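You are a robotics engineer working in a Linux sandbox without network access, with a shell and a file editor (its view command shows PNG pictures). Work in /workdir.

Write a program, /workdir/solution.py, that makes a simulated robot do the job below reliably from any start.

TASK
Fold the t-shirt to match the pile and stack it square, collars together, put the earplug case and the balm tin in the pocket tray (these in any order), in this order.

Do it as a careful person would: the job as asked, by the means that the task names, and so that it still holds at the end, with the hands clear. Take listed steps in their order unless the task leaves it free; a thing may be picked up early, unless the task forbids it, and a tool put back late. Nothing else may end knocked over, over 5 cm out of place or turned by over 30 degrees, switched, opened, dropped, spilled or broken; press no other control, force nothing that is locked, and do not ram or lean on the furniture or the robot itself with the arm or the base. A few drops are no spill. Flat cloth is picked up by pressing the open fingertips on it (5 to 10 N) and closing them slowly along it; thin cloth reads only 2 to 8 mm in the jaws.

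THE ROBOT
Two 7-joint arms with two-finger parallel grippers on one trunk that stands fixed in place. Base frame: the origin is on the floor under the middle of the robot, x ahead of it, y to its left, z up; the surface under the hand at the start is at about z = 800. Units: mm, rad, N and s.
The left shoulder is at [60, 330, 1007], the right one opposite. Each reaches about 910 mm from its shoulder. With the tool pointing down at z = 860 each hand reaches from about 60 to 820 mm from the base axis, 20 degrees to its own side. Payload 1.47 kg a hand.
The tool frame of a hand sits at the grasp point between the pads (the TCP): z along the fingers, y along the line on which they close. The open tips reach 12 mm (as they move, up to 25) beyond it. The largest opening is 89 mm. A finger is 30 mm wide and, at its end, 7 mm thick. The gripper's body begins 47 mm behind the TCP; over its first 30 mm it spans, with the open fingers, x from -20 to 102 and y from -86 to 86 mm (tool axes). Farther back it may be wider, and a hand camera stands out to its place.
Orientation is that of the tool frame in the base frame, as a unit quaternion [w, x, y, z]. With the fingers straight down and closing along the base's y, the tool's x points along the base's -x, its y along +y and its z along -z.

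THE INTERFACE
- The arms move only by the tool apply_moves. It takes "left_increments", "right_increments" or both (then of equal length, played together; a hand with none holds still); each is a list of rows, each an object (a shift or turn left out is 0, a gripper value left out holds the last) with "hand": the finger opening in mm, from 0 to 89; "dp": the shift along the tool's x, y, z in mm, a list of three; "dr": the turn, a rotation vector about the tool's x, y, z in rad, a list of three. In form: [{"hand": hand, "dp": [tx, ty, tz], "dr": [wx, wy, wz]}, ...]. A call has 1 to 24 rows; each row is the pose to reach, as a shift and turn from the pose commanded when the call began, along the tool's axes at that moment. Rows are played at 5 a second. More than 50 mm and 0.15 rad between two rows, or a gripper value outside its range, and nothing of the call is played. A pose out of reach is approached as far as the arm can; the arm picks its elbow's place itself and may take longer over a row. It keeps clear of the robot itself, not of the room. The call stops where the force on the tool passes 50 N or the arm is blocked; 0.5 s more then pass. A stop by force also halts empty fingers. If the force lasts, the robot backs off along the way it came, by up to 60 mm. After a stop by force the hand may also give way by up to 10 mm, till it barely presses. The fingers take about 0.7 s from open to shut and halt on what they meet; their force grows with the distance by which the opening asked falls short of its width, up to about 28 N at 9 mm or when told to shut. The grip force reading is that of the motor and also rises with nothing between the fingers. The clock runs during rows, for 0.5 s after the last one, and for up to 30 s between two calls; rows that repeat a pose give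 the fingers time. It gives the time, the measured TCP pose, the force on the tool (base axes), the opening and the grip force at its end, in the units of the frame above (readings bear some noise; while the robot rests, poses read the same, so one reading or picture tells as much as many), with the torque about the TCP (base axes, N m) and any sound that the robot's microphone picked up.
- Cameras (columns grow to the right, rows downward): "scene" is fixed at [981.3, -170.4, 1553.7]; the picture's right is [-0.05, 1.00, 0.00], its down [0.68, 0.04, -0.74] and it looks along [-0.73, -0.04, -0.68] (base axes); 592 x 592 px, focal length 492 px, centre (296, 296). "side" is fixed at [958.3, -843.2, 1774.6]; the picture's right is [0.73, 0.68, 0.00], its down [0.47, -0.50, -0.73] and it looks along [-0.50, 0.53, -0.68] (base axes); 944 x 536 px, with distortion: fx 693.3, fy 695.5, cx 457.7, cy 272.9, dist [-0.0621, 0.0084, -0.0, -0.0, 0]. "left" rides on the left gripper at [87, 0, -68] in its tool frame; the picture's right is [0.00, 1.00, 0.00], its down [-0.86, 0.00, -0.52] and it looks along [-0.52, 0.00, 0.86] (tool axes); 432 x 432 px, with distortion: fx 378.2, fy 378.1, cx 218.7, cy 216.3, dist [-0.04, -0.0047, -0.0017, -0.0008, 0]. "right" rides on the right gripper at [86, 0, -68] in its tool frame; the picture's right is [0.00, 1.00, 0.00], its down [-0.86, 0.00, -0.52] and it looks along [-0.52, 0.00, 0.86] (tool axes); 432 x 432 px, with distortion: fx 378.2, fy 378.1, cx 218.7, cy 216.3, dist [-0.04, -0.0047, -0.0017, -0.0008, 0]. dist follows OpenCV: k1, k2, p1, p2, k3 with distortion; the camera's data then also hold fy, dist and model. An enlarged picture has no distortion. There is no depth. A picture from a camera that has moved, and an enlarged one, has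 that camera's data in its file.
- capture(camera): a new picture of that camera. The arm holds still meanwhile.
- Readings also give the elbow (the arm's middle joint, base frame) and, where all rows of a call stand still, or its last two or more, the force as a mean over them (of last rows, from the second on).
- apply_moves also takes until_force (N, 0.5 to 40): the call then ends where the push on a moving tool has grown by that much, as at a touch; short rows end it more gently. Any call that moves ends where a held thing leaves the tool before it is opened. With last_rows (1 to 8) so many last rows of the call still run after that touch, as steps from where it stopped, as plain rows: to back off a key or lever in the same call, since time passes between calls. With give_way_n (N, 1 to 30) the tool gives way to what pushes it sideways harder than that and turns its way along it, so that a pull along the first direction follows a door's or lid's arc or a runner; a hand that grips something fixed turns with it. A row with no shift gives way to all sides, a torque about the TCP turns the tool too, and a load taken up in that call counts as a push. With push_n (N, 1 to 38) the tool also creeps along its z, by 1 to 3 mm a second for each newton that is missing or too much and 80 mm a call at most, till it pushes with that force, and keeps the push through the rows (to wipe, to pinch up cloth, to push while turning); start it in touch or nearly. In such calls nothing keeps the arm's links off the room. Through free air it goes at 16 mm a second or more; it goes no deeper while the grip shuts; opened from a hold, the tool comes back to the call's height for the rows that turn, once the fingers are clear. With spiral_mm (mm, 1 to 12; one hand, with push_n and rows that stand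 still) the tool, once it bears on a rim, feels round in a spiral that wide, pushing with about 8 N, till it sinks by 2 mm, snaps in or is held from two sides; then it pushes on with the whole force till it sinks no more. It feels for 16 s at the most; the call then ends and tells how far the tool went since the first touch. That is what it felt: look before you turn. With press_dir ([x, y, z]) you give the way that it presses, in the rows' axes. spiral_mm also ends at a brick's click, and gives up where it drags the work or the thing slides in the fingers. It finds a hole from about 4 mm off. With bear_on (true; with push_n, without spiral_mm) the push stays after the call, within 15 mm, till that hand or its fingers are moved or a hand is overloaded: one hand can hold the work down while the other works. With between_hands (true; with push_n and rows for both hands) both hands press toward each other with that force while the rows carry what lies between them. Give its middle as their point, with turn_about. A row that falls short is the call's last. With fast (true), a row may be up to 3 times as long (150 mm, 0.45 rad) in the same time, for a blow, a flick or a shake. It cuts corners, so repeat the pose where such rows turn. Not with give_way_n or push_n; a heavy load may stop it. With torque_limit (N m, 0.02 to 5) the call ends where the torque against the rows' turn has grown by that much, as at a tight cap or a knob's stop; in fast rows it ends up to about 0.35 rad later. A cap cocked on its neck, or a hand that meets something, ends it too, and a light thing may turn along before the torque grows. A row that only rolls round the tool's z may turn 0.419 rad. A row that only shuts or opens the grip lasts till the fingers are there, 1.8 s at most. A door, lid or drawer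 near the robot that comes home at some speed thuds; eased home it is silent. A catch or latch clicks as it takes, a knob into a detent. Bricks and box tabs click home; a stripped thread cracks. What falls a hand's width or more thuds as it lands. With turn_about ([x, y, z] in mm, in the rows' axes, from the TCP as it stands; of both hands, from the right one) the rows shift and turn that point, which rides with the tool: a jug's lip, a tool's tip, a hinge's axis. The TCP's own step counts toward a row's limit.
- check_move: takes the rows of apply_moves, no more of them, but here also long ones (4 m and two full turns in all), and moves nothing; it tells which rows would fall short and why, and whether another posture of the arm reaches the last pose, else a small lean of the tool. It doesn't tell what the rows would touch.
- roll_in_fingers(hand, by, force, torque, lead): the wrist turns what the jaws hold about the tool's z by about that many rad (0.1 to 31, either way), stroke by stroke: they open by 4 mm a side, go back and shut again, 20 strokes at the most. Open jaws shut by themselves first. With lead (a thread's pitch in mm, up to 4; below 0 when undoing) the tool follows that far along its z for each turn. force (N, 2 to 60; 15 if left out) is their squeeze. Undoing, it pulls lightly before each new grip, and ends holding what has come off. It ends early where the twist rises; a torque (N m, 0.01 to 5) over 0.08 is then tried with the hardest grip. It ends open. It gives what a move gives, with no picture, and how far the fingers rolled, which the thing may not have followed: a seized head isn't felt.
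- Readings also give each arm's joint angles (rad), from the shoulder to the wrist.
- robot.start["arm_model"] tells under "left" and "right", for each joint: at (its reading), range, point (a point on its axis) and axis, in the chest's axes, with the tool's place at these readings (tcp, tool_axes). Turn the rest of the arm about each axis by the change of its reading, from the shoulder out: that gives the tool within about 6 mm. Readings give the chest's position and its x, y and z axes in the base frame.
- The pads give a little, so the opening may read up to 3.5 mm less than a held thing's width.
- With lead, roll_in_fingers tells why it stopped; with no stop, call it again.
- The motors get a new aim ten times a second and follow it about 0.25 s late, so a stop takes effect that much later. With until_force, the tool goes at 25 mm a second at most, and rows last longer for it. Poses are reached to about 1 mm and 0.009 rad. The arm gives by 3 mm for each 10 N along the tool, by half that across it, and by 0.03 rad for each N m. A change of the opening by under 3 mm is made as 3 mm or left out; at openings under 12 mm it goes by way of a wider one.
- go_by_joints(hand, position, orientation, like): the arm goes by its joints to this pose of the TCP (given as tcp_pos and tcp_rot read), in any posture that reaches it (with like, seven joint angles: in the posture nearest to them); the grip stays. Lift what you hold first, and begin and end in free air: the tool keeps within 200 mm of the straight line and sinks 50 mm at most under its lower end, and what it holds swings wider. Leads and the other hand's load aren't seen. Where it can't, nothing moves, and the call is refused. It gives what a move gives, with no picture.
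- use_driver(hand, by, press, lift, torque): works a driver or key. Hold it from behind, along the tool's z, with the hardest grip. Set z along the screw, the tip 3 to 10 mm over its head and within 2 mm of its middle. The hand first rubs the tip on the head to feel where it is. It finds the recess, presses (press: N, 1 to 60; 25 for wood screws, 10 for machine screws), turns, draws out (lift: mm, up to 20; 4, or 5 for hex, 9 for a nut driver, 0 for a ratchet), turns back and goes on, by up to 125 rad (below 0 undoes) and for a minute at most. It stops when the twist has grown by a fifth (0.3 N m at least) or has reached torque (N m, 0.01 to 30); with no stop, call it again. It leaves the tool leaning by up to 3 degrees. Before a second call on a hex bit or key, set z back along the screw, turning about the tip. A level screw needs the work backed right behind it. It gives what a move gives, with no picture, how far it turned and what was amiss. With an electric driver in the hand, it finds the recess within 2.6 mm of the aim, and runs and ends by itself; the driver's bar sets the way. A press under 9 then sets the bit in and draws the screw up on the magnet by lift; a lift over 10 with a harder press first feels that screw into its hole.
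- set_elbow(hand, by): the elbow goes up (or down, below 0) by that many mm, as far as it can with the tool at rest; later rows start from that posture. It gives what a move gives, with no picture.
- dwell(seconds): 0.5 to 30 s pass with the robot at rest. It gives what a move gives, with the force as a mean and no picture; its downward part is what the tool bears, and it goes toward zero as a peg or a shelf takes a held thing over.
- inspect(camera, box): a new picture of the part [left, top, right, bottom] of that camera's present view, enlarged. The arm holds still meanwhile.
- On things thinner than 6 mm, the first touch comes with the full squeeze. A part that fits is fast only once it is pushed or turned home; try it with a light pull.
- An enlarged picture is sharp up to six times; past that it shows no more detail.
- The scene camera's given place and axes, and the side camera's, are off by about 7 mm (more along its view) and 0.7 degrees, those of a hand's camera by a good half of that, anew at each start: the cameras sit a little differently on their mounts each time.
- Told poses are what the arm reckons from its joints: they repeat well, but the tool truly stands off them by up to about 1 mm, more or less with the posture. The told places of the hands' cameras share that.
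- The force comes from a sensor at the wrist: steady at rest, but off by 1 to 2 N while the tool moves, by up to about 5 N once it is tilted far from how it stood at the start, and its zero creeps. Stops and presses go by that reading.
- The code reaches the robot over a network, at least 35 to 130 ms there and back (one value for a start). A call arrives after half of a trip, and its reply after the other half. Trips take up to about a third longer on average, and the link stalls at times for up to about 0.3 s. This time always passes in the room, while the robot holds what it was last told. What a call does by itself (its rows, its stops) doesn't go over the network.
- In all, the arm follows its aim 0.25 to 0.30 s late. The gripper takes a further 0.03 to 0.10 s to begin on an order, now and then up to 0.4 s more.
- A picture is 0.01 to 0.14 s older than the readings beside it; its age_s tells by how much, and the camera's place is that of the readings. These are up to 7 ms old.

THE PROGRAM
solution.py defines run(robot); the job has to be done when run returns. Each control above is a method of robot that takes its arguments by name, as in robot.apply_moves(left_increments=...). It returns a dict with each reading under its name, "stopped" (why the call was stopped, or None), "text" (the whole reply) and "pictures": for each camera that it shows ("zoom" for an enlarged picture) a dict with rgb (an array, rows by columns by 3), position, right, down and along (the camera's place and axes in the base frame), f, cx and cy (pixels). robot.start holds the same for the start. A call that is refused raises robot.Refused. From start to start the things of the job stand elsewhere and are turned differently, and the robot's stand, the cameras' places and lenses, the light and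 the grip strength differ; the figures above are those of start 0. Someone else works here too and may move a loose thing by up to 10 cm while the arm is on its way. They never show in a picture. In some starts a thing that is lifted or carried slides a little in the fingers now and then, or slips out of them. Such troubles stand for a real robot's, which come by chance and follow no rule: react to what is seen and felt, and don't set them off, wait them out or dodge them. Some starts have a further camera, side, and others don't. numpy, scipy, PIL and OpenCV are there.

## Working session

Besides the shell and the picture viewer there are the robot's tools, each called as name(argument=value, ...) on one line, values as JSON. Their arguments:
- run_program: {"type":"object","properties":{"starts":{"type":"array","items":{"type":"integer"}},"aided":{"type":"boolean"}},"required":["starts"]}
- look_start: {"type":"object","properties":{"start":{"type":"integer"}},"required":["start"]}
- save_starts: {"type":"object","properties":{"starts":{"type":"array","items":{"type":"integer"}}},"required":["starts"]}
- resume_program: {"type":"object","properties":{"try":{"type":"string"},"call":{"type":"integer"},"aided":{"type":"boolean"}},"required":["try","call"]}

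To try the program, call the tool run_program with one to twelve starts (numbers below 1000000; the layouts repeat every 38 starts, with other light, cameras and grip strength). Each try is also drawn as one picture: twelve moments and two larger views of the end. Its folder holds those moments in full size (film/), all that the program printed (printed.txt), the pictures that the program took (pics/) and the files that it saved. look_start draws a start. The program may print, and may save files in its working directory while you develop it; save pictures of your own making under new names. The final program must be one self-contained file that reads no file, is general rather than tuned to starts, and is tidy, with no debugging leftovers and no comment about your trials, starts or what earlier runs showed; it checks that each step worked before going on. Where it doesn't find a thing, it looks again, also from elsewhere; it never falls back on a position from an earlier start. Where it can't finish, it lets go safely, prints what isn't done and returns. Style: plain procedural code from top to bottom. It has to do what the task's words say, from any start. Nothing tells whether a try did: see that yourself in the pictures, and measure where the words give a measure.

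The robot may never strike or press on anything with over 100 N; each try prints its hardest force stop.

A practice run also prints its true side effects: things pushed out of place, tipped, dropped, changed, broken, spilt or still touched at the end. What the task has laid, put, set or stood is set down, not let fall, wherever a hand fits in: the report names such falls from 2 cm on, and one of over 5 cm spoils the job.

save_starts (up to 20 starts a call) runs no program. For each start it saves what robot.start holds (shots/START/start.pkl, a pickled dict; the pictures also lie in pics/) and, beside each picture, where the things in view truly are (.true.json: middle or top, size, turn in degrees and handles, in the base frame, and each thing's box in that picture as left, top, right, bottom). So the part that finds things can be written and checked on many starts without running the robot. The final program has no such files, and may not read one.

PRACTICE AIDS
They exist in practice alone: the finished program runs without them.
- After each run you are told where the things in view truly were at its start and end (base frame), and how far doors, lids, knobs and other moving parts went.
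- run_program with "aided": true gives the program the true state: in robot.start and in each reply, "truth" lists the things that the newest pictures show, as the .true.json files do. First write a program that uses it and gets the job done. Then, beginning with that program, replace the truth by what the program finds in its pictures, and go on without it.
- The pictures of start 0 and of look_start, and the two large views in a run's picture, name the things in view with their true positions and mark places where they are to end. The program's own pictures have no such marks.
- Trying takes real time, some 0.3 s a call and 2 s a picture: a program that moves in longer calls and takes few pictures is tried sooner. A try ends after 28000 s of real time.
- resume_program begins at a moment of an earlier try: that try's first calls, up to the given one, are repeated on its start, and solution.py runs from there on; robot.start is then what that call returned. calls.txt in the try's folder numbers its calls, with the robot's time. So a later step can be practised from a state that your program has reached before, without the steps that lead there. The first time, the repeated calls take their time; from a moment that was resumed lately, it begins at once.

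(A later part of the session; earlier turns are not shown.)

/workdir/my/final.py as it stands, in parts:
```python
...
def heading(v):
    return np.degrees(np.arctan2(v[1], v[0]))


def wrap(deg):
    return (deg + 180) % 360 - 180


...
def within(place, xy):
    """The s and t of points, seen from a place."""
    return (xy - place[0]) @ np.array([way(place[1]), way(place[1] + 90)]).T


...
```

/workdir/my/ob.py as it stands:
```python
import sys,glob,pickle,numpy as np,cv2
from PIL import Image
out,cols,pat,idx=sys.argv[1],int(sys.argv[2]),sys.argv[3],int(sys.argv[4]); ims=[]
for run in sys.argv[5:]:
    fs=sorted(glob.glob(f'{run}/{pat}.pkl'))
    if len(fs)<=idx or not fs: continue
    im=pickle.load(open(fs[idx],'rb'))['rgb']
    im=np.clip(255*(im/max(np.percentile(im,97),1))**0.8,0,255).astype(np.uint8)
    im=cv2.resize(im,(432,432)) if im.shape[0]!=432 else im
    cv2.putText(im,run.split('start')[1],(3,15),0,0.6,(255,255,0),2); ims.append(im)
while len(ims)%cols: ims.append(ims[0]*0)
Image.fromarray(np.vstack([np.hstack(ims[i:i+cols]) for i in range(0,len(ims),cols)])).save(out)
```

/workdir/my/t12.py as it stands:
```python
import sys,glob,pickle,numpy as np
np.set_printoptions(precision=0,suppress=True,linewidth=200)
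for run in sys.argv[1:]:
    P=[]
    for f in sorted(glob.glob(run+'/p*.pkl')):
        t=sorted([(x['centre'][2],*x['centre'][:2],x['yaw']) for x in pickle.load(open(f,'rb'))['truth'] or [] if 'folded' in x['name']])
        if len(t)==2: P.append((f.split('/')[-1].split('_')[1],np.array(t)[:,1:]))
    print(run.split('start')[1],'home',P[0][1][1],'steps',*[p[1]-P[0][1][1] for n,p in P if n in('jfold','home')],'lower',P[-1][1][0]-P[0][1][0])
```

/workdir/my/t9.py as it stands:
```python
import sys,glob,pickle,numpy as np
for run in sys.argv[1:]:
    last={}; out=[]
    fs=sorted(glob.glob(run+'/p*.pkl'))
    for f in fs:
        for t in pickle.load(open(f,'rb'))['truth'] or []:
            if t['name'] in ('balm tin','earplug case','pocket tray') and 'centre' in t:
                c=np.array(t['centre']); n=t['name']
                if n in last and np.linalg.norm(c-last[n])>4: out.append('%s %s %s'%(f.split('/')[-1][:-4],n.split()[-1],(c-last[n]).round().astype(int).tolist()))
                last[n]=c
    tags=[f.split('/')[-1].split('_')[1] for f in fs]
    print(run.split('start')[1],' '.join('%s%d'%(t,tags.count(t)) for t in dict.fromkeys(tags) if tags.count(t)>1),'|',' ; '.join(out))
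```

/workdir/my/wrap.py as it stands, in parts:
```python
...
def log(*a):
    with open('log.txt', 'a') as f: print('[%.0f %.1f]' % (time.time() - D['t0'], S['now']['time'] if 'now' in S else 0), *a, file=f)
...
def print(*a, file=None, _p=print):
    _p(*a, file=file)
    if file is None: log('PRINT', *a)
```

run_program(starts=[191,192,194,195,197,200,203,208,212,213,217,221], aided=true)

```text
start 191: the program ran to its end; ended at 310 s after 157 calls; force stops 0; side effects: none; picture: runs/022_start191/film.png
truly, at the start (base frame, mm): blue crew t-shirt middle [462.0, -534.0, 845.0], its own corners (two of the hem, then the upper outer ends) [[354.0, -541.0, 808.0], [473.0, -527.0, 801.0], [358.0, -598.0, 801.0], [390.0, -473.0, 801.0]], the middle of its top edge [589.0, -567.0, 803.0], 12% lying open; earplug case middle [458.0, 48.0, 810.0], turned -88.0 degrees; pocket tray top [370.0, 14.0, 804.0], turned -88.0 degrees; balm tin middle [483.0, -40.0, 810.0], turned -97.0 degrees; drill driver chuck middle [737.0, -90.0, 1007.0], turned to -0.0 degrees (shut 0.0, open 360.0); pocket tray middle [370.0, 14.0, 812.0], turned -88.0 degrees; drill driver trigger middle [832.0, -90.0, 959.0], slid to -0.0 (shut 0.0, open 8.0); drill driver middle [845.0, -90.0, 944.0], turned 90.0 degrees; drill driver direction switch middle [862.0, -94.0, 974.0], slid to 0.0 (shut 0.0, open 8.0); drill driver battery release button middle [806.0, -90.0, 838.0], slid to -0.0 (shut 0.0, open 4.0)
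truly, at the end (base frame, mm): blue crew t-shirt middle [512.0, -793.0, 851.0], its own corners (two of the hem, then the upper outer ends) [[632.0, -744.0, 840.0], [654.0, -803.0, 840.0], [568.0, -741.0, 840.0], [557.0, -817.0, 858.0]], the middle of its top edge [692.0, -771.0, 841.0], 29% lying open; earplug case middle [369.0, 45.0, 814.0], turned -178.0 degrees; pocket tray top [370.0, 13.0, 804.0], turned -88.0 degrees; balm tin middle [374.0, -13.0, 814.0], turned -95.0 degrees; pocket tray middle [370.0, 13.0, 812.0], turned -88.0 degrees; drill driver chuck middle [737.0, -90.0, 1007.0], turned to -0.0 degrees (shut 0.0, open 360.0); folded crew t-shirt middle [527.0, -783.0, 829.0], turned -82.0 degrees; folded crew t-shirt middle [527.0, -775.0, 809.0], turned -84.0 degrees
truly, parts that move: drill driver chuck turns from 0 (shut) to 360 (open) degrees: -0 at the start, -0 to -0 on the way, -0 at the end; drill driver trigger slides from 0 (shut) to 8 (open) mm: -0 at the start, -0 to -0 on the way, -0 at the end; drill driver direction switch slides from 0 (shut) to 8 (open) mm: 0 at the start, 0 to 0 on the way, 0 at the end; drill driver battery release button slides from 0 (shut) to 4 (open) mm: -0 at the start, -0 to -0 on the way, -0 at the end; glue gun trigger slides from 0 (shut) to 12 (open) mm: -0 at the start, -0 to -0 on the way, -0 at the end; glue gun switch turns from -8 (shut) to 8 (open) degrees: -8 at the start, -8 to -8 on the way, -8 at the end; fluted dowel slides from 0 (shut) to 25 (open) mm: 0 at the start, 0 to 0 on the way, 0 at the end; arbor press ram slides from 0 (shut) to 40 (open) mm: -0 at the start, -0 to -0 on the way, -0 at the end
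Not done: the t-shirt folded and stacked square

start 192: the program ran to its end; ended at 311 s after 158 calls; force stops 1, the hardest at 50 N; side effects: none; picture: runs/022_start192/film.png
truly, at the start (base frame, mm): blue crew t-shirt middle [347.0, -491.0, 845.0], its own corners (two of the hem, then the upper outer ends) [[240.0, -500.0, 808.0], [359.0, -485.0, 801.0], [244.0, -556.0, 802.0], [275.0, -432.0, 801.0]], the middle of its top edge [475.0, -524.0, 803.0], 11% lying open; earplug case middle [455.0, 133.0, 810.0], turned -73.0 degrees; pocket tray top [316.0, 116.0, 804.0], turned -84.0 degrees; balm tin middle [427.0, 25.0, 810.0], turned -95.0 degrees; drill driver chuck middle [687.0, -40.0, 1007.0], turned to -0.0 degrees (shut 0.0, open 360.0); drill driver trigger middle [782.0, -40.0, 959.0], slid to -0.0 (shut 0.0, open 8.0); pocket tray middle [316.0, 116.0, 812.0], turned -84.0 degrees; drill driver middle [795.0, -40.0, 944.0], turned 90.0 degrees; drill driver battery release button middle [756.0, -40.0, 838.0], slid to -0.0 (shut 0.0, open 4.0); drill driver battery middle [815.0, -40.0, 826.0], turned 90.0 degrees
truly, at the end (base frame, mm): blue crew t-shirt middle [464.0, -718.0, 852.0], its own corners (two of the hem, then the upper outer ends) [[569.0, -687.0, 841.0], [619.0, -752.0, 841.0], [539.0, -677.0, 840.0], [502.0, -759.0, 851.0]], the middle of its top edge [646.0, -690.0, 841.0], 29% lying open; earplug case middle [314.0, 148.0, 814.0], turned -82.0 degrees; pocket tray top [316.0, 116.0, 804.0], turned -84.0 degrees; balm tin middle [320.0, 88.0, 814.0], turned -88.0 degrees; pocket tray middle [316.0, 116.0, 812.0], turned -84.0 degrees; drill driver chuck middle [687.0, -40.0, 1007.0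], turned to -0.0 degrees (shut 0.0, open 360.0); folded crew t-shirt middle [473.0, -714.0, 829.0], turned -86.0 degrees; folded crew t-shirt middle [480.0, -711.0, 809.0], turned -88.0 degrees
truly, parts that move: drill driver chuck turns from 0 (shut) to 360 (open) degrees: -0 at the start, -0 to -0 on the way, -0 at the end; drill driver trigger slides from 0 (shut) to 8 (open) mm: -0 at the start, -0 to -0 on the way, -0 at the end; drill driver battery release button slides from 0 (shut) to 4 (open) mm: -0 at the start, -0 to -0 on the way, -0 at the end; fluted dowel slides from 0 (shut) to 25 (open) mm: 0 at the start, 0 to 0 on the way, 0 at the end
All done.

start 194: the program ran to its end; ended at 304 s after 154 calls; force stops 0; side effects: none; picture: runs/022_start194/film.png
truly, at the start (base frame, mm): blue crew t-shirt middle [438.0, -509.0, 845.0], its own corners (two of the hem, then the upper outer ends) [[331.0, -518.0, 808.0], [450.0, -503.0, 801.0], [335.0, -573.0, 802.0], [366.0, -450.0, 801.0]], the middle of its top edge [566.0, -542.0, 803.0], 11% lying open; earplug case middle [560.0, 136.0, 810.0], turned -92.0 degrees; pocket tray top [423.0, 128.0, 804.0], turned -79.0 degrees; balm tin middle [545.0, 31.0, 810.0], turned -116.0 degrees
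truly, at the end (base frame, mm): blue crew t-shirt middle [533.0, -759.0, 852.0], its own corners (two of the hem, then the upper outer ends) [[626.0, -756.0, 847.0], [687.0, -817.0, 841.0], [601.0, -733.0, 840.0], [575.0, -802.0, 848.0]], the middle of its top edge [721.0, -766.0, 841.0], 30% lying open; earplug case middle [420.0, 160.0, 814.0], turned -79.0 degrees; pocket tray top [424.0, 128.0, 804.0], turned -79.0 degrees; balm tin middle [432.0, 99.0, 814.0], turned -105.0 degrees; pocket tray middle [424.0, 128.0, 812.0], turned -79.0 degrees; drill driver chuck middle [787.0, -40.0, 1007.0], turned to -0.0 degrees (shut 0.0, open 360.0); folded crew t-shirt middle [541.0, -756.0, 829.0], turned -92.0 degrees; folded crew t-shirt middle [548.0, -761.0, 809.0], turned -94.0 degrees
truly, parts that move: drill driver chuck turns from 0 (shut) to 360 (open) degrees: -0 at the start, -0 to -0 on the way, -0 at the end; glue gun trigger slides from 0 (shut) to 12 (open) mm: -0 at the start, -0 to -0 on the way, -0 at the end; glue gun switch turns from -8 (shut) to 8 (open) degrees: -8 at the start, -8 to -8 on the way, -8 at the end; drill driver battery release button slides from 0 (shut) to 4 (open) mm: -0 at the start, -0 to -0 on the way, -0 at the end; drill driver trigger slides from 0 (shut) to 8 (open) mm: -0 at the start, -0 to -0 on the way, -0 at the end; drill driver direction switch slides from 0 (shut) to 8 (open) mm: 0 at the start, 0 to 0 on the way, 0 at the end; fluted dowel slides from 0 (shut) to 25 (open) mm: 0 at the start, 0 to 0 on the way, 0 at the end; arbor press ram slides from 0 (shut) to 40 (open) mm: -0 at the start, -0 to -0 on the way, -0 at the end
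All done.

start 195: the program ran to its end; ended at 303 s after 157 calls; force stops 0; side effects: none; picture: runs/022_start195/film.png
truly, at the start (base frame, mm): blue crew t-shirt middle [501.0, -472.0, 845.0], its own corners (two of the hem, then the upper outer ends) [[395.0, -491.0, 808.0], [512.0, -464.0, 801.0], [405.0, -546.0, 801.0], [423.0, -420.0, 801.0]], the middle of its top edge [631.0, -491.0, 803.0], 12% lying open; earplug case middle [525.0, 161.0, 810.0], turned -68.0 degrees; pocket tray top [398.0, 164.0, 804.0], turned -106.0 degrees; balm tin middle [526.0, 74.0, 810.0], turned -64.0 degrees; pocket tray middle [398.0, 164.0, 812.0], turned -106.0 degrees; drill driver chuck middle [787.0, 10.0, 1007.0], turned to -0.0 degrees (shut 0.0, open 360.0)
truly, at the end (base frame, mm): blue crew t-shirt middle [521.0, -728.0, 853.0], its own corners (two of the hem, then the upper outer ends) [[634.0, -707.0, 841.0], [679.0, -761.0, 841.0], [594.0, -685.0, 840.0], [554.0, -765.0, 860.0]], the middle of its top edge [702.0, -710.0, 841.0], 28% lying open; earplug case middle [407.0, 193.0, 814.0], turned -105.0 degrees; pocket tray top [398.0, 164.0, 804.0], turned -106.0 degrees; balm tin middle [391.0, 137.0, 814.0], turned -79.0 degrees; pocket tray middle [398.0, 164.0, 812.0], turned -106.0 degrees; drill driver chuck middle [787.0, 10.0, 1007.0], turned to -0.0 degrees (shut 0.0, open 360.0); folded crew t-shirt middle [528.0, -721.0, 829.0], turned -89.0 degrees; folded crew t-shirt middle [535.0, -722.0, 809.0], turned -91.0 degrees
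truly, parts that move: drill driver chuck turns from 0 (shut) to 360 (open) degrees: -0 at the start, -0 to -0 on the way, -0 at the end
All done.

start 197: the program ran to its end; ended at 321 s after 158 calls; force stops 0; side effects: none; picture: runs/022_start197/film.png
truly, at the start (base frame, mm): blue crew t-shirt middle [476.0, -538.0, 845.0], its own corners (two of the hem, then the upper outer ends) [[368.0, -543.0, 808.0], [487.0, -531.0, 801.0], [371.0, -600.0, 801.0], [405.0, -476.0, 801.0]], the middle of its top edge [602.0, -573.0, 803.0], 11% lying open; earplug case middle [533.0, 87.0, 810.0], turned -85.0 degrees; pocket tray top [411.0, 33.0, 804.0], turned -119.0 degrees; balm tin middle [526.0, -61.0, 810.0], turned -95.0 degrees; pocket tray middle [411.0, 33.0, 812.0], turned -119.0 degrees; drill driver chuck middle [787.0, -90.0, 1007.0], turned to -0.0 degrees (shut 0.0, open 360.0)
truly, at the end (base frame, mm): blue crew t-shirt middle [543.0, -784.0, 851.0], its own corners (two of the hem, then the upper outer ends) [[611.0, -731.0, 856.0], [688.0, -839.0, 850.0], [625.0, -744.0, 840.0], [572.0, -816.0, 848.0]], the middle of its top edge [736.0, -738.0, 841.0], 31% lying open; earplug case middle [427.0, 59.0, 814.0], turned -119.0 degrees; pocket tray top [411.0, 32.0, 804.0], turned -119.0 degrees; balm tin middle [398.0, 7.0, 814.0], turned -123.0 degrees; pocket tray middle [411.0, 32.0, 812.0], turned -119.0 degrees; drill driver chuck middle [787.0, -90.0, 1007.0], turned to -0.0 degrees (shut 0.0, open 360.0); folded crew t-shirt middle [561.0, -776.0, 829.0], turned -81.0 degrees
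truly, parts that move: drill driver chuck turns from 0 (shut) to 360 (open) degrees: -0 at the start, -0 to -0 on the way, -0 at the end; fluted dowel slides from 0 (shut) to 25 (open) mm: 0 at the start, 0 to 0 on the way, 0 at the end; arbor press ram slides from 0 (shut) to 40 (open) mm: -0 at the start, -0 to -0 on the way, -0 at the end; drill driver battery release button slides from 0 (shut) to 4 (open) mm: -0 at the start, -0 to -0 on the way, -0 at the end
All done.

start 200: the program ran to its end; ended at 330 s after 157 calls; force stops 0; side effects: none; picture: runs/022_start200/film.png
truly, at the start (base frame, mm): blue crew t-shirt middle [468.0, -648.0, 845.0], its own corners (two of the hem, then the upper outer ends) [[360.0, -654.0, 808.0], [479.0, -641.0, 801.0], [363.0, -711.0, 801.0], [396.0, -587.0, 801.0]], the middle of its top edge [594.0, -682.0, 803.0], 12% lying open; earplug case middle [504.0, -73.0, 810.0], turned -107.0 degrees; pocket tray top [373.0, -54.0, 804.0], turned -78.0 degrees; balm tin middle [506.0, -150.0, 810.0], turned -83.0 degrees; pocket tray middle [373.0, -54.0, 812.0], turned -78.0 degrees; drill driver chuck middle [737.0, -190.0, 1007.0], turned to -0.0 degrees (shut 0.0, open 360.0)
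truly, at the end (base frame, mm): blue crew t-shirt middle [494.0, -916.0, 853.0], its own corners (two of the hem, then the upper outer ends) [[592.0, -873.0, 843.0], [633.0, -948.0, 841.0], [552.0, -873.0, 840.0], [547.0, -944.0, 854.0]], the middle of its top edge [680.0, -903.0, 841.0], 29% lying open; earplug case middle [368.0, -25.0, 814.0], turned -79.0 degrees; pocket tray top [373.0, -55.0, 804.0], turned -78.0 degrees; balm tin middle [380.0, -81.0, 814.0], turned -71.0 degrees; pocket tray middle [373.0, -55.0, 812.0], turned -78.0 degrees; drill driver chuck middle [737.0, -190.0, 1007.0], turned to -0.0 degrees (shut 0.0, open 360.0)
truly, parts that move: drill driver chuck turns from 0 (shut) to 360 (open) degrees: -0 at the start, -0 to -0 on the way, -0 at the end; glue gun trigger slides from 0 (shut) to 12 (open) mm: -0 at the start, -0 to -0 on the way, -0 at the end; glue gun switch turns from -8 (shut) to 8 (open) degrees: -8 at the start, -8 to -8 on the way, -8 at the end; fluted dowel slides from 0 (shut) to 25 (open) mm: 0 at the start, 0 to 0 on the way, 0 at the end; drill driver trigger slides from 0 (shut) to 8 (open) mm: -0 at the start, -0 to -0 on the way, -0 at the end; drill driver battery release button slides from 0 (shut) to 4 (open) mm: -0 at the start, -0 to -0 on the way, -0 at the end; drill driver direction switch slides from 0 (shut) to 8 (open) mm: 0 at the start, 0 to 0 on the way, 0 at the end; arbor press ram slides from 0 (shut) to 40 (open) mm: -0 at the start, -0 to -0 on the way, -0 at the end
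All done.

start 203: the program ran to its end; ended at 328 s after 162 calls; force stops 0; side effects: none; picture: runs/022_start203/film.png
truly, at the start (base frame, mm): blue crew t-shirt middle [504.0, -651.0, 845.0], its own corners (two of the hem, then the upper outer ends) [[396.0, -657.0, 808.0], [515.0, -644.0, 801.0], [399.0, -714.0, 801.0], [432.0, -590.0, 801.0]], the middle of its top edge [630.0, -685.0, 803.0], 11% lying open; earplug case middle [544.0, -30.0, 810.0], turned -94.0 degrees; pocket tray top [440.0, -30.0, 804.0], turned -98.0 degrees; balm tin middle [604.0, -113.0, 810.0], turned -81.0 degrees; pocket tray middle [440.0, -30.0, 812.0], turned -98.0 degrees
truly, at the end (base frame, mm): blue crew t-shirt middle [590.0, -921.0, 852.0], its own corners (two of the hem, then the upper outer ends) [[700.0, -897.0, 841.0], [737.0, -961.0, 841.0], [670.0, -906.0, 840.0], [623.0, -925.0, 858.0]], the middle of its top edge [771.0, -906.0, 841.0], 29% lying open; earplug case middle [447.0, 0.0, 814.0], turned -99.0 degrees; pocket tray top [440.0, -31.0, 804.0], turned -98.0 degrees; balm tin middle [438.0, -59.0, 814.0], turned -90.0 degrees; pocket tray middle [440.0, -31.0, 812.0], turned -98.0 degrees; drill driver chuck middle [837.0, -190.0, 1007.0], turned to -0.0 degrees (shut 0.0, open 360.0)
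truly, parts that move: drill driver chuck turns from 0 (shut) to 360 (open) degrees: -0 at the start, -0 to -0 on the way, -0 at the end; glue gun trigger slides from 0 (shut) to 12 (open) mm: -0 at the start, -0 to -0 on the way, -0 at the end; glue gun switch turns from -8 (shut) to 8 (open) degrees: -8 at the start, -8 to -8 on the way, -8 at the end; fluted dowel slides from 0 (shut) to 25 (open) mm: 0 at the start, 0 to 0 on the way, 0 at the end; drill driver battery release button slides from 0 (shut) to 4 (open) mm: -0 at the start, -0 to -0 on the way, -0 at the end; drill driver trigger slides from 0 (shut) to 8 (open) mm: -0 at the start, -0 to -0 on the way, -0 at the end; drill driver direction switch slides from 0 (shut) to 8 (open) mm: 0 at the start, 0 to 0 on the way, 0 at the end; arbor press ram slides from 0 (shut) to 40 (open) mm: -0 at the start, -0 to -0 on the way, -0 at the end
Not done: the t-shirt folded and stacked square

start 208: the program ran to its end; ended at 325 s after 163 calls; force stops 0; side effects: none; picture: runs/022_start208/film.png
truly, at the start (base frame, mm): blue crew t-shirt middle [469.0, -660.0, 845.0], its own corners (two of the hem, then the upper outer ends) [[361.0, -670.0, 808.0], [480.0, -653.0, 801.0], [366.0, -727.0, 801.0], [395.0, -602.0, 801.0]], the middle of its top edge [596.0, -690.0, 803.0], 12% lying open; earplug case middle [558.0, -14.0, 810.0], turned -112.0 degrees; pocket tray top [422.0, -41.0, 804.0], turned -79.0 degrees; balm tin middle [521.0, -159.0, 810.0], turned -97.0 degrees; pocket tray middle [422.0, -41.0, 812.0], turned -79.0 degrees; drill driver chuck middle [787.0, -190.0, 1007.0], turned to -0.0 degrees (shut 0.0, open 360.0)
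truly, at the end (base frame, mm): blue crew t-shirt middle [515.0, -925.0, 852.0], its own corners (two of the hem, then the upper outer ends) [[608.0, -912.0, 851.0], [578.0, -922.0, 845.0], [609.0, -903.0, 845.0], [566.0, -924.0, 856.0]], the middle of its top edge [718.0, -902.0, 841.0], 32% lying open; earplug case middle [419.0, -10.0, 814.0], turned -78.0 degrees; pocket tray top [423.0, -41.0, 804.0], turned -79.0 degrees; balm tin middle [430.0, -69.0, 814.0], turned -86.0 degrees; pocket tray middle [423.0, -41.0, 812.0], turned -79.0 degrees; drill driver chuck middle [787.0, -190.0, 1007.0], turned to -0.0 degrees (shut 0.0, open 360.0)
truly, parts that move: drill driver chuck turns from 0 (shut) to 360 (open) degrees: -0 at the start, -0 to -0 on the way, -0 at the end; drill driver trigger slides from 0 (shut) to 8 (open) mm: -0 at the start, -0 to -0 on the way, -0 at the end; drill driver battery release button slides from 0 (shut) to 4 (open) mm: -0 at the start, -0 to -0 on the way, -0 at the end; drill driver direction switch slides from 0 (shut) to 8 (open) mm: 0 at the start, 0 to 0 on the way, 0 at the end
Not done: the t-shirt folded and stacked square

start 212: the program ran to its end; ended at 342 s after 170 calls; force stops 0; side effects: none; picture: runs/022_start212/film.png
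truly, at the start (base frame, mm): blue crew t-shirt middle [576.0, -644.0, 845.0], its own corners (two of the hem, then the upper outer ends) [[468.0, -653.0, 808.0], [587.0, -637.0, 801.0], [473.0, -710.0, 801.0], [502.0, -585.0, 801.0]], the middle of its top edge [703.0, -674.0, 803.0], 12% lying open; earplug case middle [568.0, -52.0, 810.0], turned -107.0 degrees; pocket tray top [449.0, -69.0, 804.0], turned -103.0 degrees; balm tin middle [557.0, -134.0, 810.0], turned -95.0 degrees; pocket tray middle [449.0, -69.0, 812.0], turned -103.0 degrees
truly, at the end (base frame, mm): blue crew t-shirt middle [586.0, -926.0, 851.0], its own corners (two of the hem, then the upper outer ends) [[705.0, -905.0, 841.0], [732.0, -978.0, 841.0], [655.0, -884.0, 840.0], [630.0, -962.0, 855.0]], the middle of its top edge [775.0, -928.0, 841.0], 29% lying open; earplug case middle [458.0, -39.0, 814.0], turned -103.0 degrees; pocket tray top [450.0, -70.0, 804.0], turned -103.0 degrees; balm tin middle [447.0, -93.0, 814.0], turned -115.0 degrees; pocket tray middle [450.0, -70.0, 812.0], turned -103.0 degrees; drill driver chuck middle [837.0, -190.0, 1007.0], turned to -0.0 degrees (shut 0.0, open 360.0)
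truly, parts that move: drill driver chuck turns from 0 (shut) to 360 (open) degrees: -0 at the start, -0 to -0 on the way, -0 at the end; glue gun trigger slides from 0 (shut) to 12 (open) mm: -0 at the start, -0 to -0 on the way, -0 at the end; glue gun switch turns from -8 (shut) to 8 (open) degrees: -8 at the start, -8 to -8 on the way, -8 at the end; fluted dowel slides from 0 (shut) to 25 (open) mm: 0 at the start, 0 to 0 on the way, 0 at the end; drill driver trigger slides from 0 (shut) to 8 (open) mm: -0 at the start, -0 to -0 on the way, -0 at the end; drill driver battery release button slides from 0 (shut) to 4 (open) mm: -0 at the start, -0 to -0 on the way, -0 at the end; arbor press ram slides from 0 (shut) to 40 (open) mm: -0 at the start, -0 to -0 on the way, -0 at the end
The tin is picked up anew: stopped in row 2 (left hand): the held thing left the tool; the commanded pose is now the measured one
All done.

start 213: the program ran to its end; ended at 311 s after 152 calls; force stops 0; side effects: none; picture: runs/022_start213/film.png
truly, at the start (base frame, mm): blue crew t-shirt middle [378.0, -499.0, 845.0], its own corners (two of the hem, then the upper outer ends) [[271.0, -510.0, 808.0], [390.0, -492.0, 801.0], [277.0, -567.0, 801.0], [304.0, -442.0, 801.0]], the middle of its top edge [507.0, -528.0, 803.0], 12% lying open; earplug case middle [401.0, 112.0, 810.0], turned -98.0 degrees; pocket tray top [304.0, 120.0, 804.0], turned -94.0 degrees; balm tin middle [443.0, 17.0, 810.0], turned -92.0 degrees; drill driver chuck middle [687.0, -40.0, 1007.0], turned to -0.0 degrees (shut 0.0, open 360.0); pocket tray middle [304.0, 120.0, 812.0], turned -94.0 degrees; drill driver middle [795.0, -40.0, 944.0], turned 90.0 degrees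; drill driver battery release button middle [756.0, -40.0, 838.0], slid to -0.0 (shut 0.0, open 4.0); drill driver battery middle [815.0, -40.0, 826.0], turned 90.0 degrees
truly, at the end (base frame, mm): blue crew t-shirt middle [432.0, -777.0, 853.0], its own corners (two of the hem, then the upper outer ends) [[518.0, -749.0, 854.0], [566.0, -854.0, 853.0], [503.0, -737.0, 845.0], [474.0, -808.0, 848.0]], the middle of its top edge [625.0, -768.0, 841.0], 29% lying open; earplug case middle [307.0, 150.0, 814.0], turned -94.0 degrees; pocket tray top [304.0, 120.0, 804.0], turned -94.0 degrees; balm tin middle [303.0, 94.0, 814.0], turned -96.0 degrees; pocket tray middle [304.0, 120.0, 812.0], turned -94.0 degrees; drill driver chuck middle [687.0, -40.0, 1007.0], turned to -0.0 degrees (shut 0.0, open 360.0); folded crew t-shirt middle [447.0, -773.0, 829.0], turned -88.0 degrees; folded crew t-shirt middle [455.0, -774.0, 809.0], turned -90.0 degrees
truly, parts that move: drill driver chuck turns from 0 (shut) to 360 (open) degrees: -0 at the start, -0 to -0 on the way, -0 at the end; drill driver battery release button slides from 0 (shut) to 4 (open) mm: -0 at the start, -0 to -0 on the way, -0 at the end; fluted dowel slides from 0 (shut) to 25 (open) mm: 0 at the start, 0 to 0 on the way, 0 at the end
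All done.

start 217: the program ran to its end; ended at 305 s after 154 calls; force stops 0; side effects: none; picture: runs/022_start217/film.png
truly, at the start (base frame, mm): blue crew t-shirt middle [344.0, -437.0, 845.0], its own corners (two of the hem, then the upper outer ends) [[236.0, -446.0, 808.0], [355.0, -430.0, 801.0], [241.0, -503.0, 801.0], [271.0, -378.0, 801.0]], the middle of its top edge [471.0, -468.0, 803.0], 11% lying open; earplug case middle [448.0, 160.0, 810.0], turned -70.0 degrees; pocket tray top [309.0, 125.0, 804.0], turned -76.0 degrees; balm tin middle [451.0, 77.0, 810.0], turned -78.0 degrees; drill driver chuck middle [687.0, 10.0, 1007.0], turned to -0.0 degrees (shut 0.0, open 360.0); pocket tray middle [309.0, 125.0, 812.0], turned -76.0 degrees
truly, at the end (base frame, mm): blue crew t-shirt middle [439.0, -669.0, 851.0], its own corners (two of the hem, then the upper outer ends) [[540.0, -625.0, 849.0], [580.0, -692.0, 848.0], [491.0, -610.0, 840.0], [484.0, -675.0, 861.0]], the middle of its top edge [624.0, -643.0, 841.0], 29% lying open; earplug case middle [305.0, 154.0, 814.0], turned -76.0 degrees; pocket tray top [310.0, 125.0, 804.0], turned -76.0 degrees; balm tin middle [318.0, 98.0, 814.0], turned -64.0 degrees; pocket tray middle [310.0, 125.0, 812.0], turned -76.0 degrees; folded crew t-shirt middle [449.0, -665.0, 829.0], turned -83.0 degrees; drill driver chuck middle [687.0, 10.0, 1007.0], turned to -0.0 degrees (shut 0.0, open 360.0); folded crew t-shirt middle [452.0, -661.0, 809.0], turned -82.0 degrees
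truly, parts that move: drill driver chuck turns from 0 (shut) to 360 (open) degrees: -0 at the start, -0 to -0 on the way, -0 at the end; drill driver trigger slides from 0 (shut) to 8 (open) mm: -0 at the start, -0 to -0 on the way, -0 at the end; drill driver battery release button slides from 0 (shut) to 4 (open) mm: -0 at the start, -0 to -0 on the way, -0 at the end; drill driver direction switch slides from 0 (shut) to 8 (open) mm: 0 at the start, 0 to 0 on the way, 0 at the end; fluted dowel slides from 0 (shut) to 25 (open) mm: 0 at the start, 0 to 0 on the way, 0 at the end; arbor press ram slides from 0 (shut) to 40 (open) mm: -0 at the start, -0 to -0 on the way, -0 at the end
Not done: the t-shirt folded and stacked square

start 221: the program ran to its end; ended at 295 s after 153 calls; force stops 0; side effects: none; picture: runs/022_start221/film.png
truly, at the start (base frame, mm): blue crew t-shirt middle [408.0, -471.0, 845.0], its own corners (two of the hem, then the upper outer ends) [[300.0, -470.0, 808.0], [420.0, -465.0, 801.0], [299.0, -527.0, 801.0], [341.0, -406.0, 801.0]], the middle of its top edge [532.0, -514.0, 803.0], 12% lying open; earplug case middle [449.0, 123.0, 810.0], turned -107.0 degrees; pocket tray top [284.0, 60.0, 804.0], turned -95.0 degrees; balm tin middle [439.0, -4.0, 810.0], turned -84.0 degrees; drill driver chuck middle [687.0, -40.0, 1007.0], turned to -0.0 degrees (shut 0.0, open 360.0); pocket tray middle [284.0, 60.0, 812.0], turned -95.0 degrees; drill driver trigger middle [782.0, -40.0, 959.0], slid to -0.0 (shut 0.0, open 8.0); drill driver middle [795.0, -40.0, 944.0], turned 90.0 degrees; drill driver direction switch middle [812.0, -44.0, 974.0], slid to 0.0 (shut 0.0, open 8.0); drill driver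 battery release button middle [756.0, -40.0, 838.0], slid to -0.0 (shut 0.0, open 4.0); drill driver battery middle [815.0, -40.0, 826.0], turned 90.0 degrees
truly, at the end (base frame, mm): blue crew t-shirt middle [462.0, -753.0, 851.0], its own corners (two of the hem, then the upper outer ends) [[565.0, -737.0, 841.0], [624.0, -815.0, 841.0], [534.0, -720.0, 840.0], [498.0, -793.0, 859.0]], the middle of its top edge [650.0, -742.0, 841.0], 29% lying open; earplug case middle [290.0, 88.0, 814.0], turned -96.0 degrees; pocket tray top [285.0, 59.0, 804.0], turned -95.0 degrees; balm tin middle [282.0, 30.0, 814.0], turned -88.0 degrees; pocket tray middle [285.0, 59.0, 812.0], turned -95.0 degrees; drill driver chuck middle [687.0, -40.0, 1007.0], turned to -0.0 degrees (shut 0.0, open 360.0); folded crew t-shirt middle [468.0, -751.0, 829.0], turned -91.0 degrees; folded crew t-shirt middle [476.0, -754.0, 809.0], turned -92.0 degrees
truly, parts that move: drill driver chuck turns from 0 (shut) to 360 (open) degrees: -0 at the start, -0 to -0 on the way, -0 at the end; drill driver trigger slides from 0 (shut) to 8 (open) mm: -0 at the start, -0 to -0 on the way, -0 at the end; drill driver direction switch slides from 0 (shut) to 8 (open) mm: 0 at the start, 0 to 0 on the way, 0 at the end; drill driver battery release button slides from 0 (shut) to 4 (open) mm: -0 at the start, -0 to -0 on the way, -0 at the end
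All done.
```

```bash
cd /workdir; cat > my/st.sh <<'EOF'
b=$1; pat=$2; shift; shift
for k in "$@"; do echo "$k $(grep -h "STATE $pat" runs/${b}_start$k/log.txt | cut -d']' -f2- | sed 's/[ ][ ]*/ /g; s/\. / /g; s/\.\]/]/g; s/STATE//; s/corners//; s/lower slab/lo/; s/top_z//') $(grep -h 'STATE \(check\|home\)' runs/${b}_start$k/log.txt | sed 's/.*top_z//; s/corners.*neck//; s/lower.*//' | tr '\n' ' ') $(grep -h 'RESULT cross_fold' runs/${b}_start$k/log.txt | sed 's/.*\] \([-0-9.]*\)) \([-0-9.]*\)) true.*\] \([-0-9.]*\))/back \2 ang \1 \3/')"; done
EOF
L="191 195 200 212 217 221 192 194 197 203 208 213"; bash my/st.sh 022 before $L; python3 my/t12.py runs/022_start*; python3 my/t9.py runs/022_start* | cut -c1-220; python3 my/pk.py /tmp/a.png 4 'p*_before_right' 850 $(for k in $L; do echo runs/022_start$k; done)
```

```text
191   878.0  [165. -11.]   [2074 172.4] RESULT cross_fold (([ 516. -383.] 2.1) -161.6) true pile None
195   882.0  [174.   8.]   [1950 163.5] RESULT cross_fold (([ 512. -383.] -4.0) -161.7) true pile None
200   883.0  [171. -10.]   [1986 186.8] RESULT cross_fold (([ 478. -428.] -5.5) -167.7) true pile None
212   876.0  [174.  -6.]   [2186 183.0] RESULT cross_fold (([ 515. -425.] -2.3) -167.3) true pile None
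217   876.0  [176.   1.]   [1987 169.4] RESULT cross_fold (([ 517. -343.] 5.5) -164.7) true pile None
221   877.0  [182.  12.]   [2185 164.1] RESULT cross_fold (([ 511. -379.] 6.4) -169.0) true pile None
192   888.0  [174.  12.]   [2099 178.9] RESULT cross_fold (([ 520. -369.] 5.6) -171.6) true pile None
194   877.0  [180.  -4.]   [2071 168.5] RESULT cross_fold (([ 529. -328.] -6.0) -168.1) true pile None
197   883.0  [179.  10.]   [2088 183.0] RESULT cross_fold (([ 541. -394.] 0.1) -185.0) true pile None
203   884.0  [165.  -9.]   [2291 189.1] RESULT cross_fold (([ 512. -428.] -2.4) -165.4) true pile None
208   886.0  [171. -11.]   [2107 188.4] RESULT cross_fold (([ 498. -448.] -3.3) -169.6) true pile None
213   898.0  [178.  -1.]   [1936 172.6] RESULT cross_fold (([ 522. -378.] 4.1) -174.5) true pile None
191 home [ 512. -784.  -83.] steps [ 21. 471.  -4.] [ 20. 237.   1.] [15.  1.  1.] lower [10. 10.  2.]
192 home [ 461. -711.  -83.] steps [ 57. 414.   1.] [ 40. 206.  -7.] [12. -3. -3.] lower [14.  1. -2.]
194 home [ 543. -755.  -94.] steps [  4. 505.   1.] [  3. 255.   2.] [-2. -1.  2.] lower [1. 7. 3.]
195 home [ 525. -721.  -90.] steps [ 11. 407.  -1.] [  9. 204.   1.] [3. 0. 1.] lower [4. 7. 1.]
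197 home [ 556. -776.  -83.] steps [-23. 468.  -4.] [ -6. 238.   2.] [5. 0. 2.] lower [6. 6. 2.]
200 home [ 504. -909.  -87.] steps [ -7. 550.  -6.] [  1. 278.   3.] [ 5. -2.  3.] lower [5. 7. 3.]
203 home [ 613. -910.  -85.] steps [-82. 552.  -5.] [-47. 277.   0.] [-7. -1.  0.] lower [-8.  6.  2.]
208 home [ 544. -908.  -86.] steps [-32. 539.  -4.] [-11. 272.   2.] [3. 2. 1.] lower [ 3. 11.  3.]
212 home [ 609. -922.  -90.] steps [-78. 569.   0.] [-46. 285.   1.] [-8.  0.  0.] lower [-7.  6.  2.]
213 home [ 437. -774.  -89.] steps [ 82. 473.   6.] [ 49. 238.  -5.] [10.  1.  1.] lower [12.  7.  1.]
217 home [ 442. -667.  -83.] steps [ 81. 388.   1.] [ 39. 202. -21.] [7. 2. 0.] lower [5. 7. 4.]
221 home [ 462. -750.  -92.] steps [ 51. 450.   9.] [ 34. 225.   1.] [ 6. -1.  1.] lower [8. 7. 3.]
191 survey8 air2 home2 puttin3 putcase3 | p25_puttin_left tin [-109, 27, 4] ; p28_putcase_left case [-89, -3, 4]
192 survey8 fetch2 air2 home2 puttin3 putcase3 | p26_puttin_left tin [-107, 63, 4] ; p29_putcase_left case [-141, 15, 4]
194 survey8 air2 home2 puttin3 putcase3 | p25_puttin_left tin [-113, 69, 4] ; p28_putcase_left case [-140, 24, 4]
195 survey8 air2 home2 puttin5 putcase3 | p24_puttin_left tin [-57, -33, 0] ; p26_puttin_left tin [-78, 96, 4] ; p29_putcase_left case [-118, 32, 4]
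197 survey8 air2 home2 puttin3 putcase3 | p25_puttin_left tin [-128, 68, 4] ; p28_putcase_left case [-106, -28, 4]
200 survey8 air2 home2 puttin3 putcase3 | p25_puttin_left tin [-126, 69, 4] ; p28_putcase_left case [-136, 48, 4]
203 survey8 place2 air2 home2 puttin3 putcase3 | p26_puttin_left tin [-166, 54, 4] ; p29_putcase_left case [-97, 30, 4]
208 survey8 place2 air2 home2 puttin3 putcase3 | p26_puttin_left tin [-91, 90, 4] ; p29_putcase_left case [-139, 4, 4]
212 survey8 place2 air2 home2 puttin5 putcase3 | p22_home_right tin [99, -7, 0] ; p28_puttin_left tin [-211, 48, 4] ; p31_putcase_left case [-110, 13, 4]
213 survey8 air2 home2 puttin3 putcase3 | p25_puttin_left tin [-140, 77, 4] ; p28_putcase_left case [-94, 38, 4]
217 survey8 air2 home2 puttin3 putcase3 | p25_puttin_left tin [-133, 21, 4] ; p28_putcase_left case [-143, -6, 4]
221 survey8 air2 home2 puttin3 putcase3 | p25_puttin_left tin [-157, 34, 4] ; p28_putcase_left case [-159, -35, 4]
```

View /tmp/a.png

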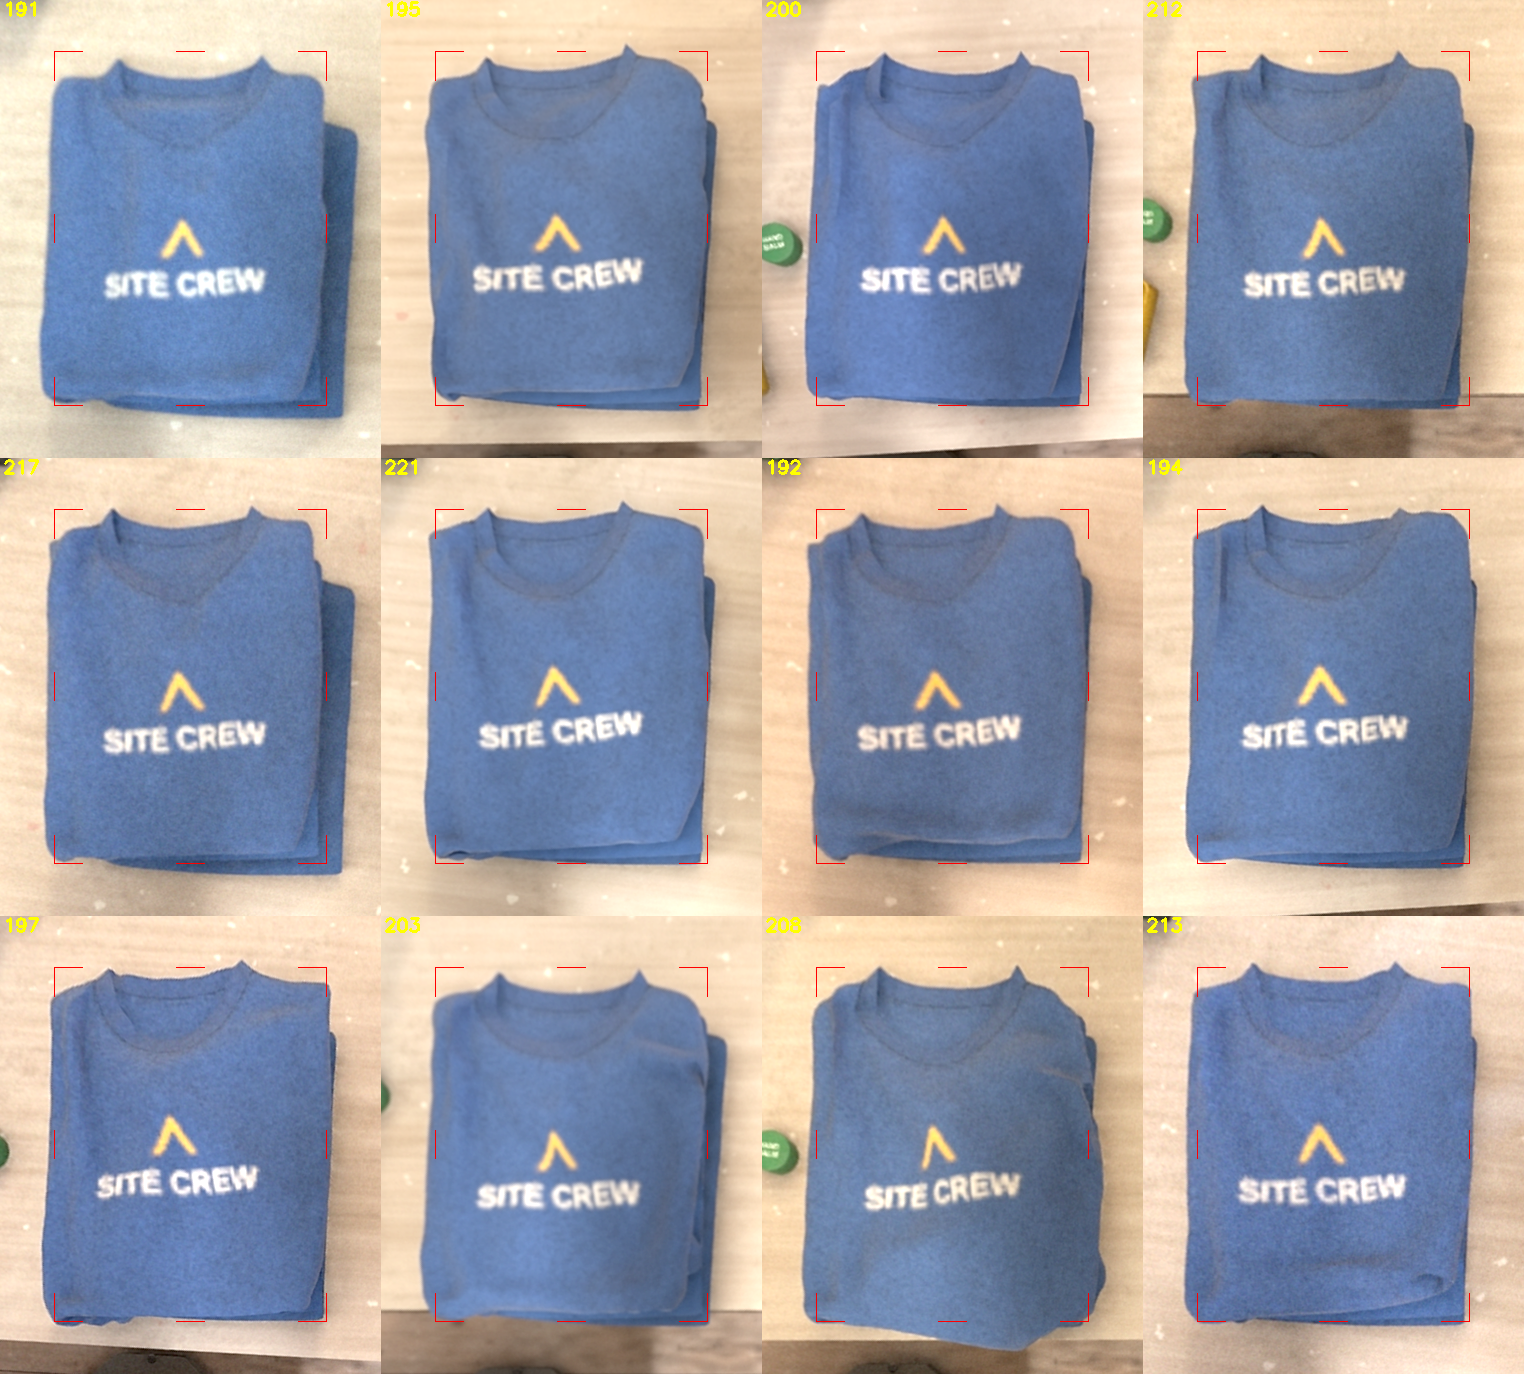

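```bash
cd /workdir; cat > my/t13.py <<'EOF'
import sys,glob,pickle,re
exec(open('/workdir/my/final.py').read())
np.set_printoptions(precision=0,suppress=True,linewidth=200)
A=[]
for run in sys.argv[1:]:
    z=[]; pile=None; last=None
    for f in sorted(glob.glob(run+'/p*.pkl')):
        tag=f.split('/')[-1].split('_')[1]; T=pickle.load(open(f,'rb'))['truth'] or []
        t=[x for x in T if x['name']=='blue crew t-shirt']; sl=sorted([(x['centre'][2],x['centre'][:2],x['yaw']) for x in T if 'folded' in x['name']])
        if t and tag in('jfold','before','check','home','after'): z.append('%s %d'%(tag[0],t[0]['top_z']-839))
        if t and sl and sl[-1][0]>822 and tag=='home':
            pile=(np.array(sl[-1][1]),wrap(sl[-1][2]+90)); C=within(pile,np.array(t[0]['corners'])[:,:2]); C=C[np.argsort([(heading(c)) % 360 for c in C])]
            last=np.r_[C.ravel(),within(pile,np.array(t[0]['neck'][:2]))]
    L=open(run+'/log.txt').read(); b=re.search(r'cross_fold .*\] ([-0-9.]+)\) ([-0-9.]+)\)',L); p=re.search(r'PAT height ([-0-9.]+)',L)
    print(run.split('start')[1],*z,'| FL NL NR FR neck',last,'back',b and b[2],'pat',p and p[1][:4])
    if last is not None: A.append(last)
print(np.mean(A,0),np.std(A,0))
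EOF
L="191 195 200 212 217 221 192 194 197 203 208 213"; R=$(for k in $L; do echo runs/022_start$k; done); python3 my/t13.py $R;  python3 my/ob.py /tmp/a.png 4 'p*_low_right' 0 $R; python3 my/pk.py /tmp/b.png 4 'p*_check_right' 850 $R
```

```text
191 j 55 b 55 c 39 h 39 h 39 | FL NL NR FR neck [ 155.  122. -173.  134. -179. -120.  150. -144.  165.  -11.] back -161.6 pat 8.29
195 j 44 b 44 c 44 h 43 h 43 | FL NL NR FR neck [ 147.  138. -175.  124. -164. -117.  165. -128.  174.    8.] back -161.7 pat 8.69
200 j 51 b 51 c 44 h 44 h 44 | FL NL NR FR neck [ 149.  126. -173.  137. -177. -108.  155. -139.  171.  -10.] back -167.7 pat 8.59
212 j 41 b 41 c 39 h 38 h 37 | FL NL NR FR neck [ 147.  138. -182.  129. -176. -125.  160. -135.  174.   -6.] back -167.3 pat 9.19
217 j 38 b 38 c 37 h 37 h 37 | FL NL NR FR neck [ 151.  140. -183.  126. -169. -117.  167. -129.  176.    1.] back -164.7 pat 7.19
221 j 42 b 42 c 38 h 38 h 38 | FL NL NR FR neck [ 157.  144. -182.  127. -164. -113.  161. -141.  182.   12.] back -169.0 pat 8.49
192 j 51 b 51 c 50 h 50 h 49 | FL NL NR FR neck [ 150.  142. -166.  142. -163. -121.  155. -136.  174.   12.] back -171.6 pat 9.19
194 j 39 b 39 c 38 h 38 h 38 | FL NL NR FR neck [ 157.  139. -174.  134. -166. -119.  162. -144.  180.   -4.] back -168.1 pat 8.29
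197 j 45 b 45 c 45 h 44 h 44 | FL NL NR FR neck [ 157.  141. -190.  128. -171. -129.  157. -152.  179.   10.] back -185.0 pat 8.59
203 j 54 b 54 c 46 h 46 h 45 | FL NL NR FR neck [ 148.  135. -173.  132. -170. -122.  138. -143.  165.   -9.] back -165.4 pat 9.99
208 j 54 b 54 c 47 h 47 h 47 | FL NL NR FR neck [ 158.  110. -180.  132. -172. -158.  137. -140.  171.  -11.] back -169.6 pat 7.59
213 j 60 b 60 c 59 h 59 h 59 | FL NL NR FR neck [ 162.  132. -183.  123. -145. -130.  158. -153.  178.   -1.] back -174.5 pat 6.89
[ 153.  134. -178.  131. -168. -123.  156. -140.  174.   -1.] [ 5. 10.  6.  5.  9. 12.  9.  7.  5.  9.]
```

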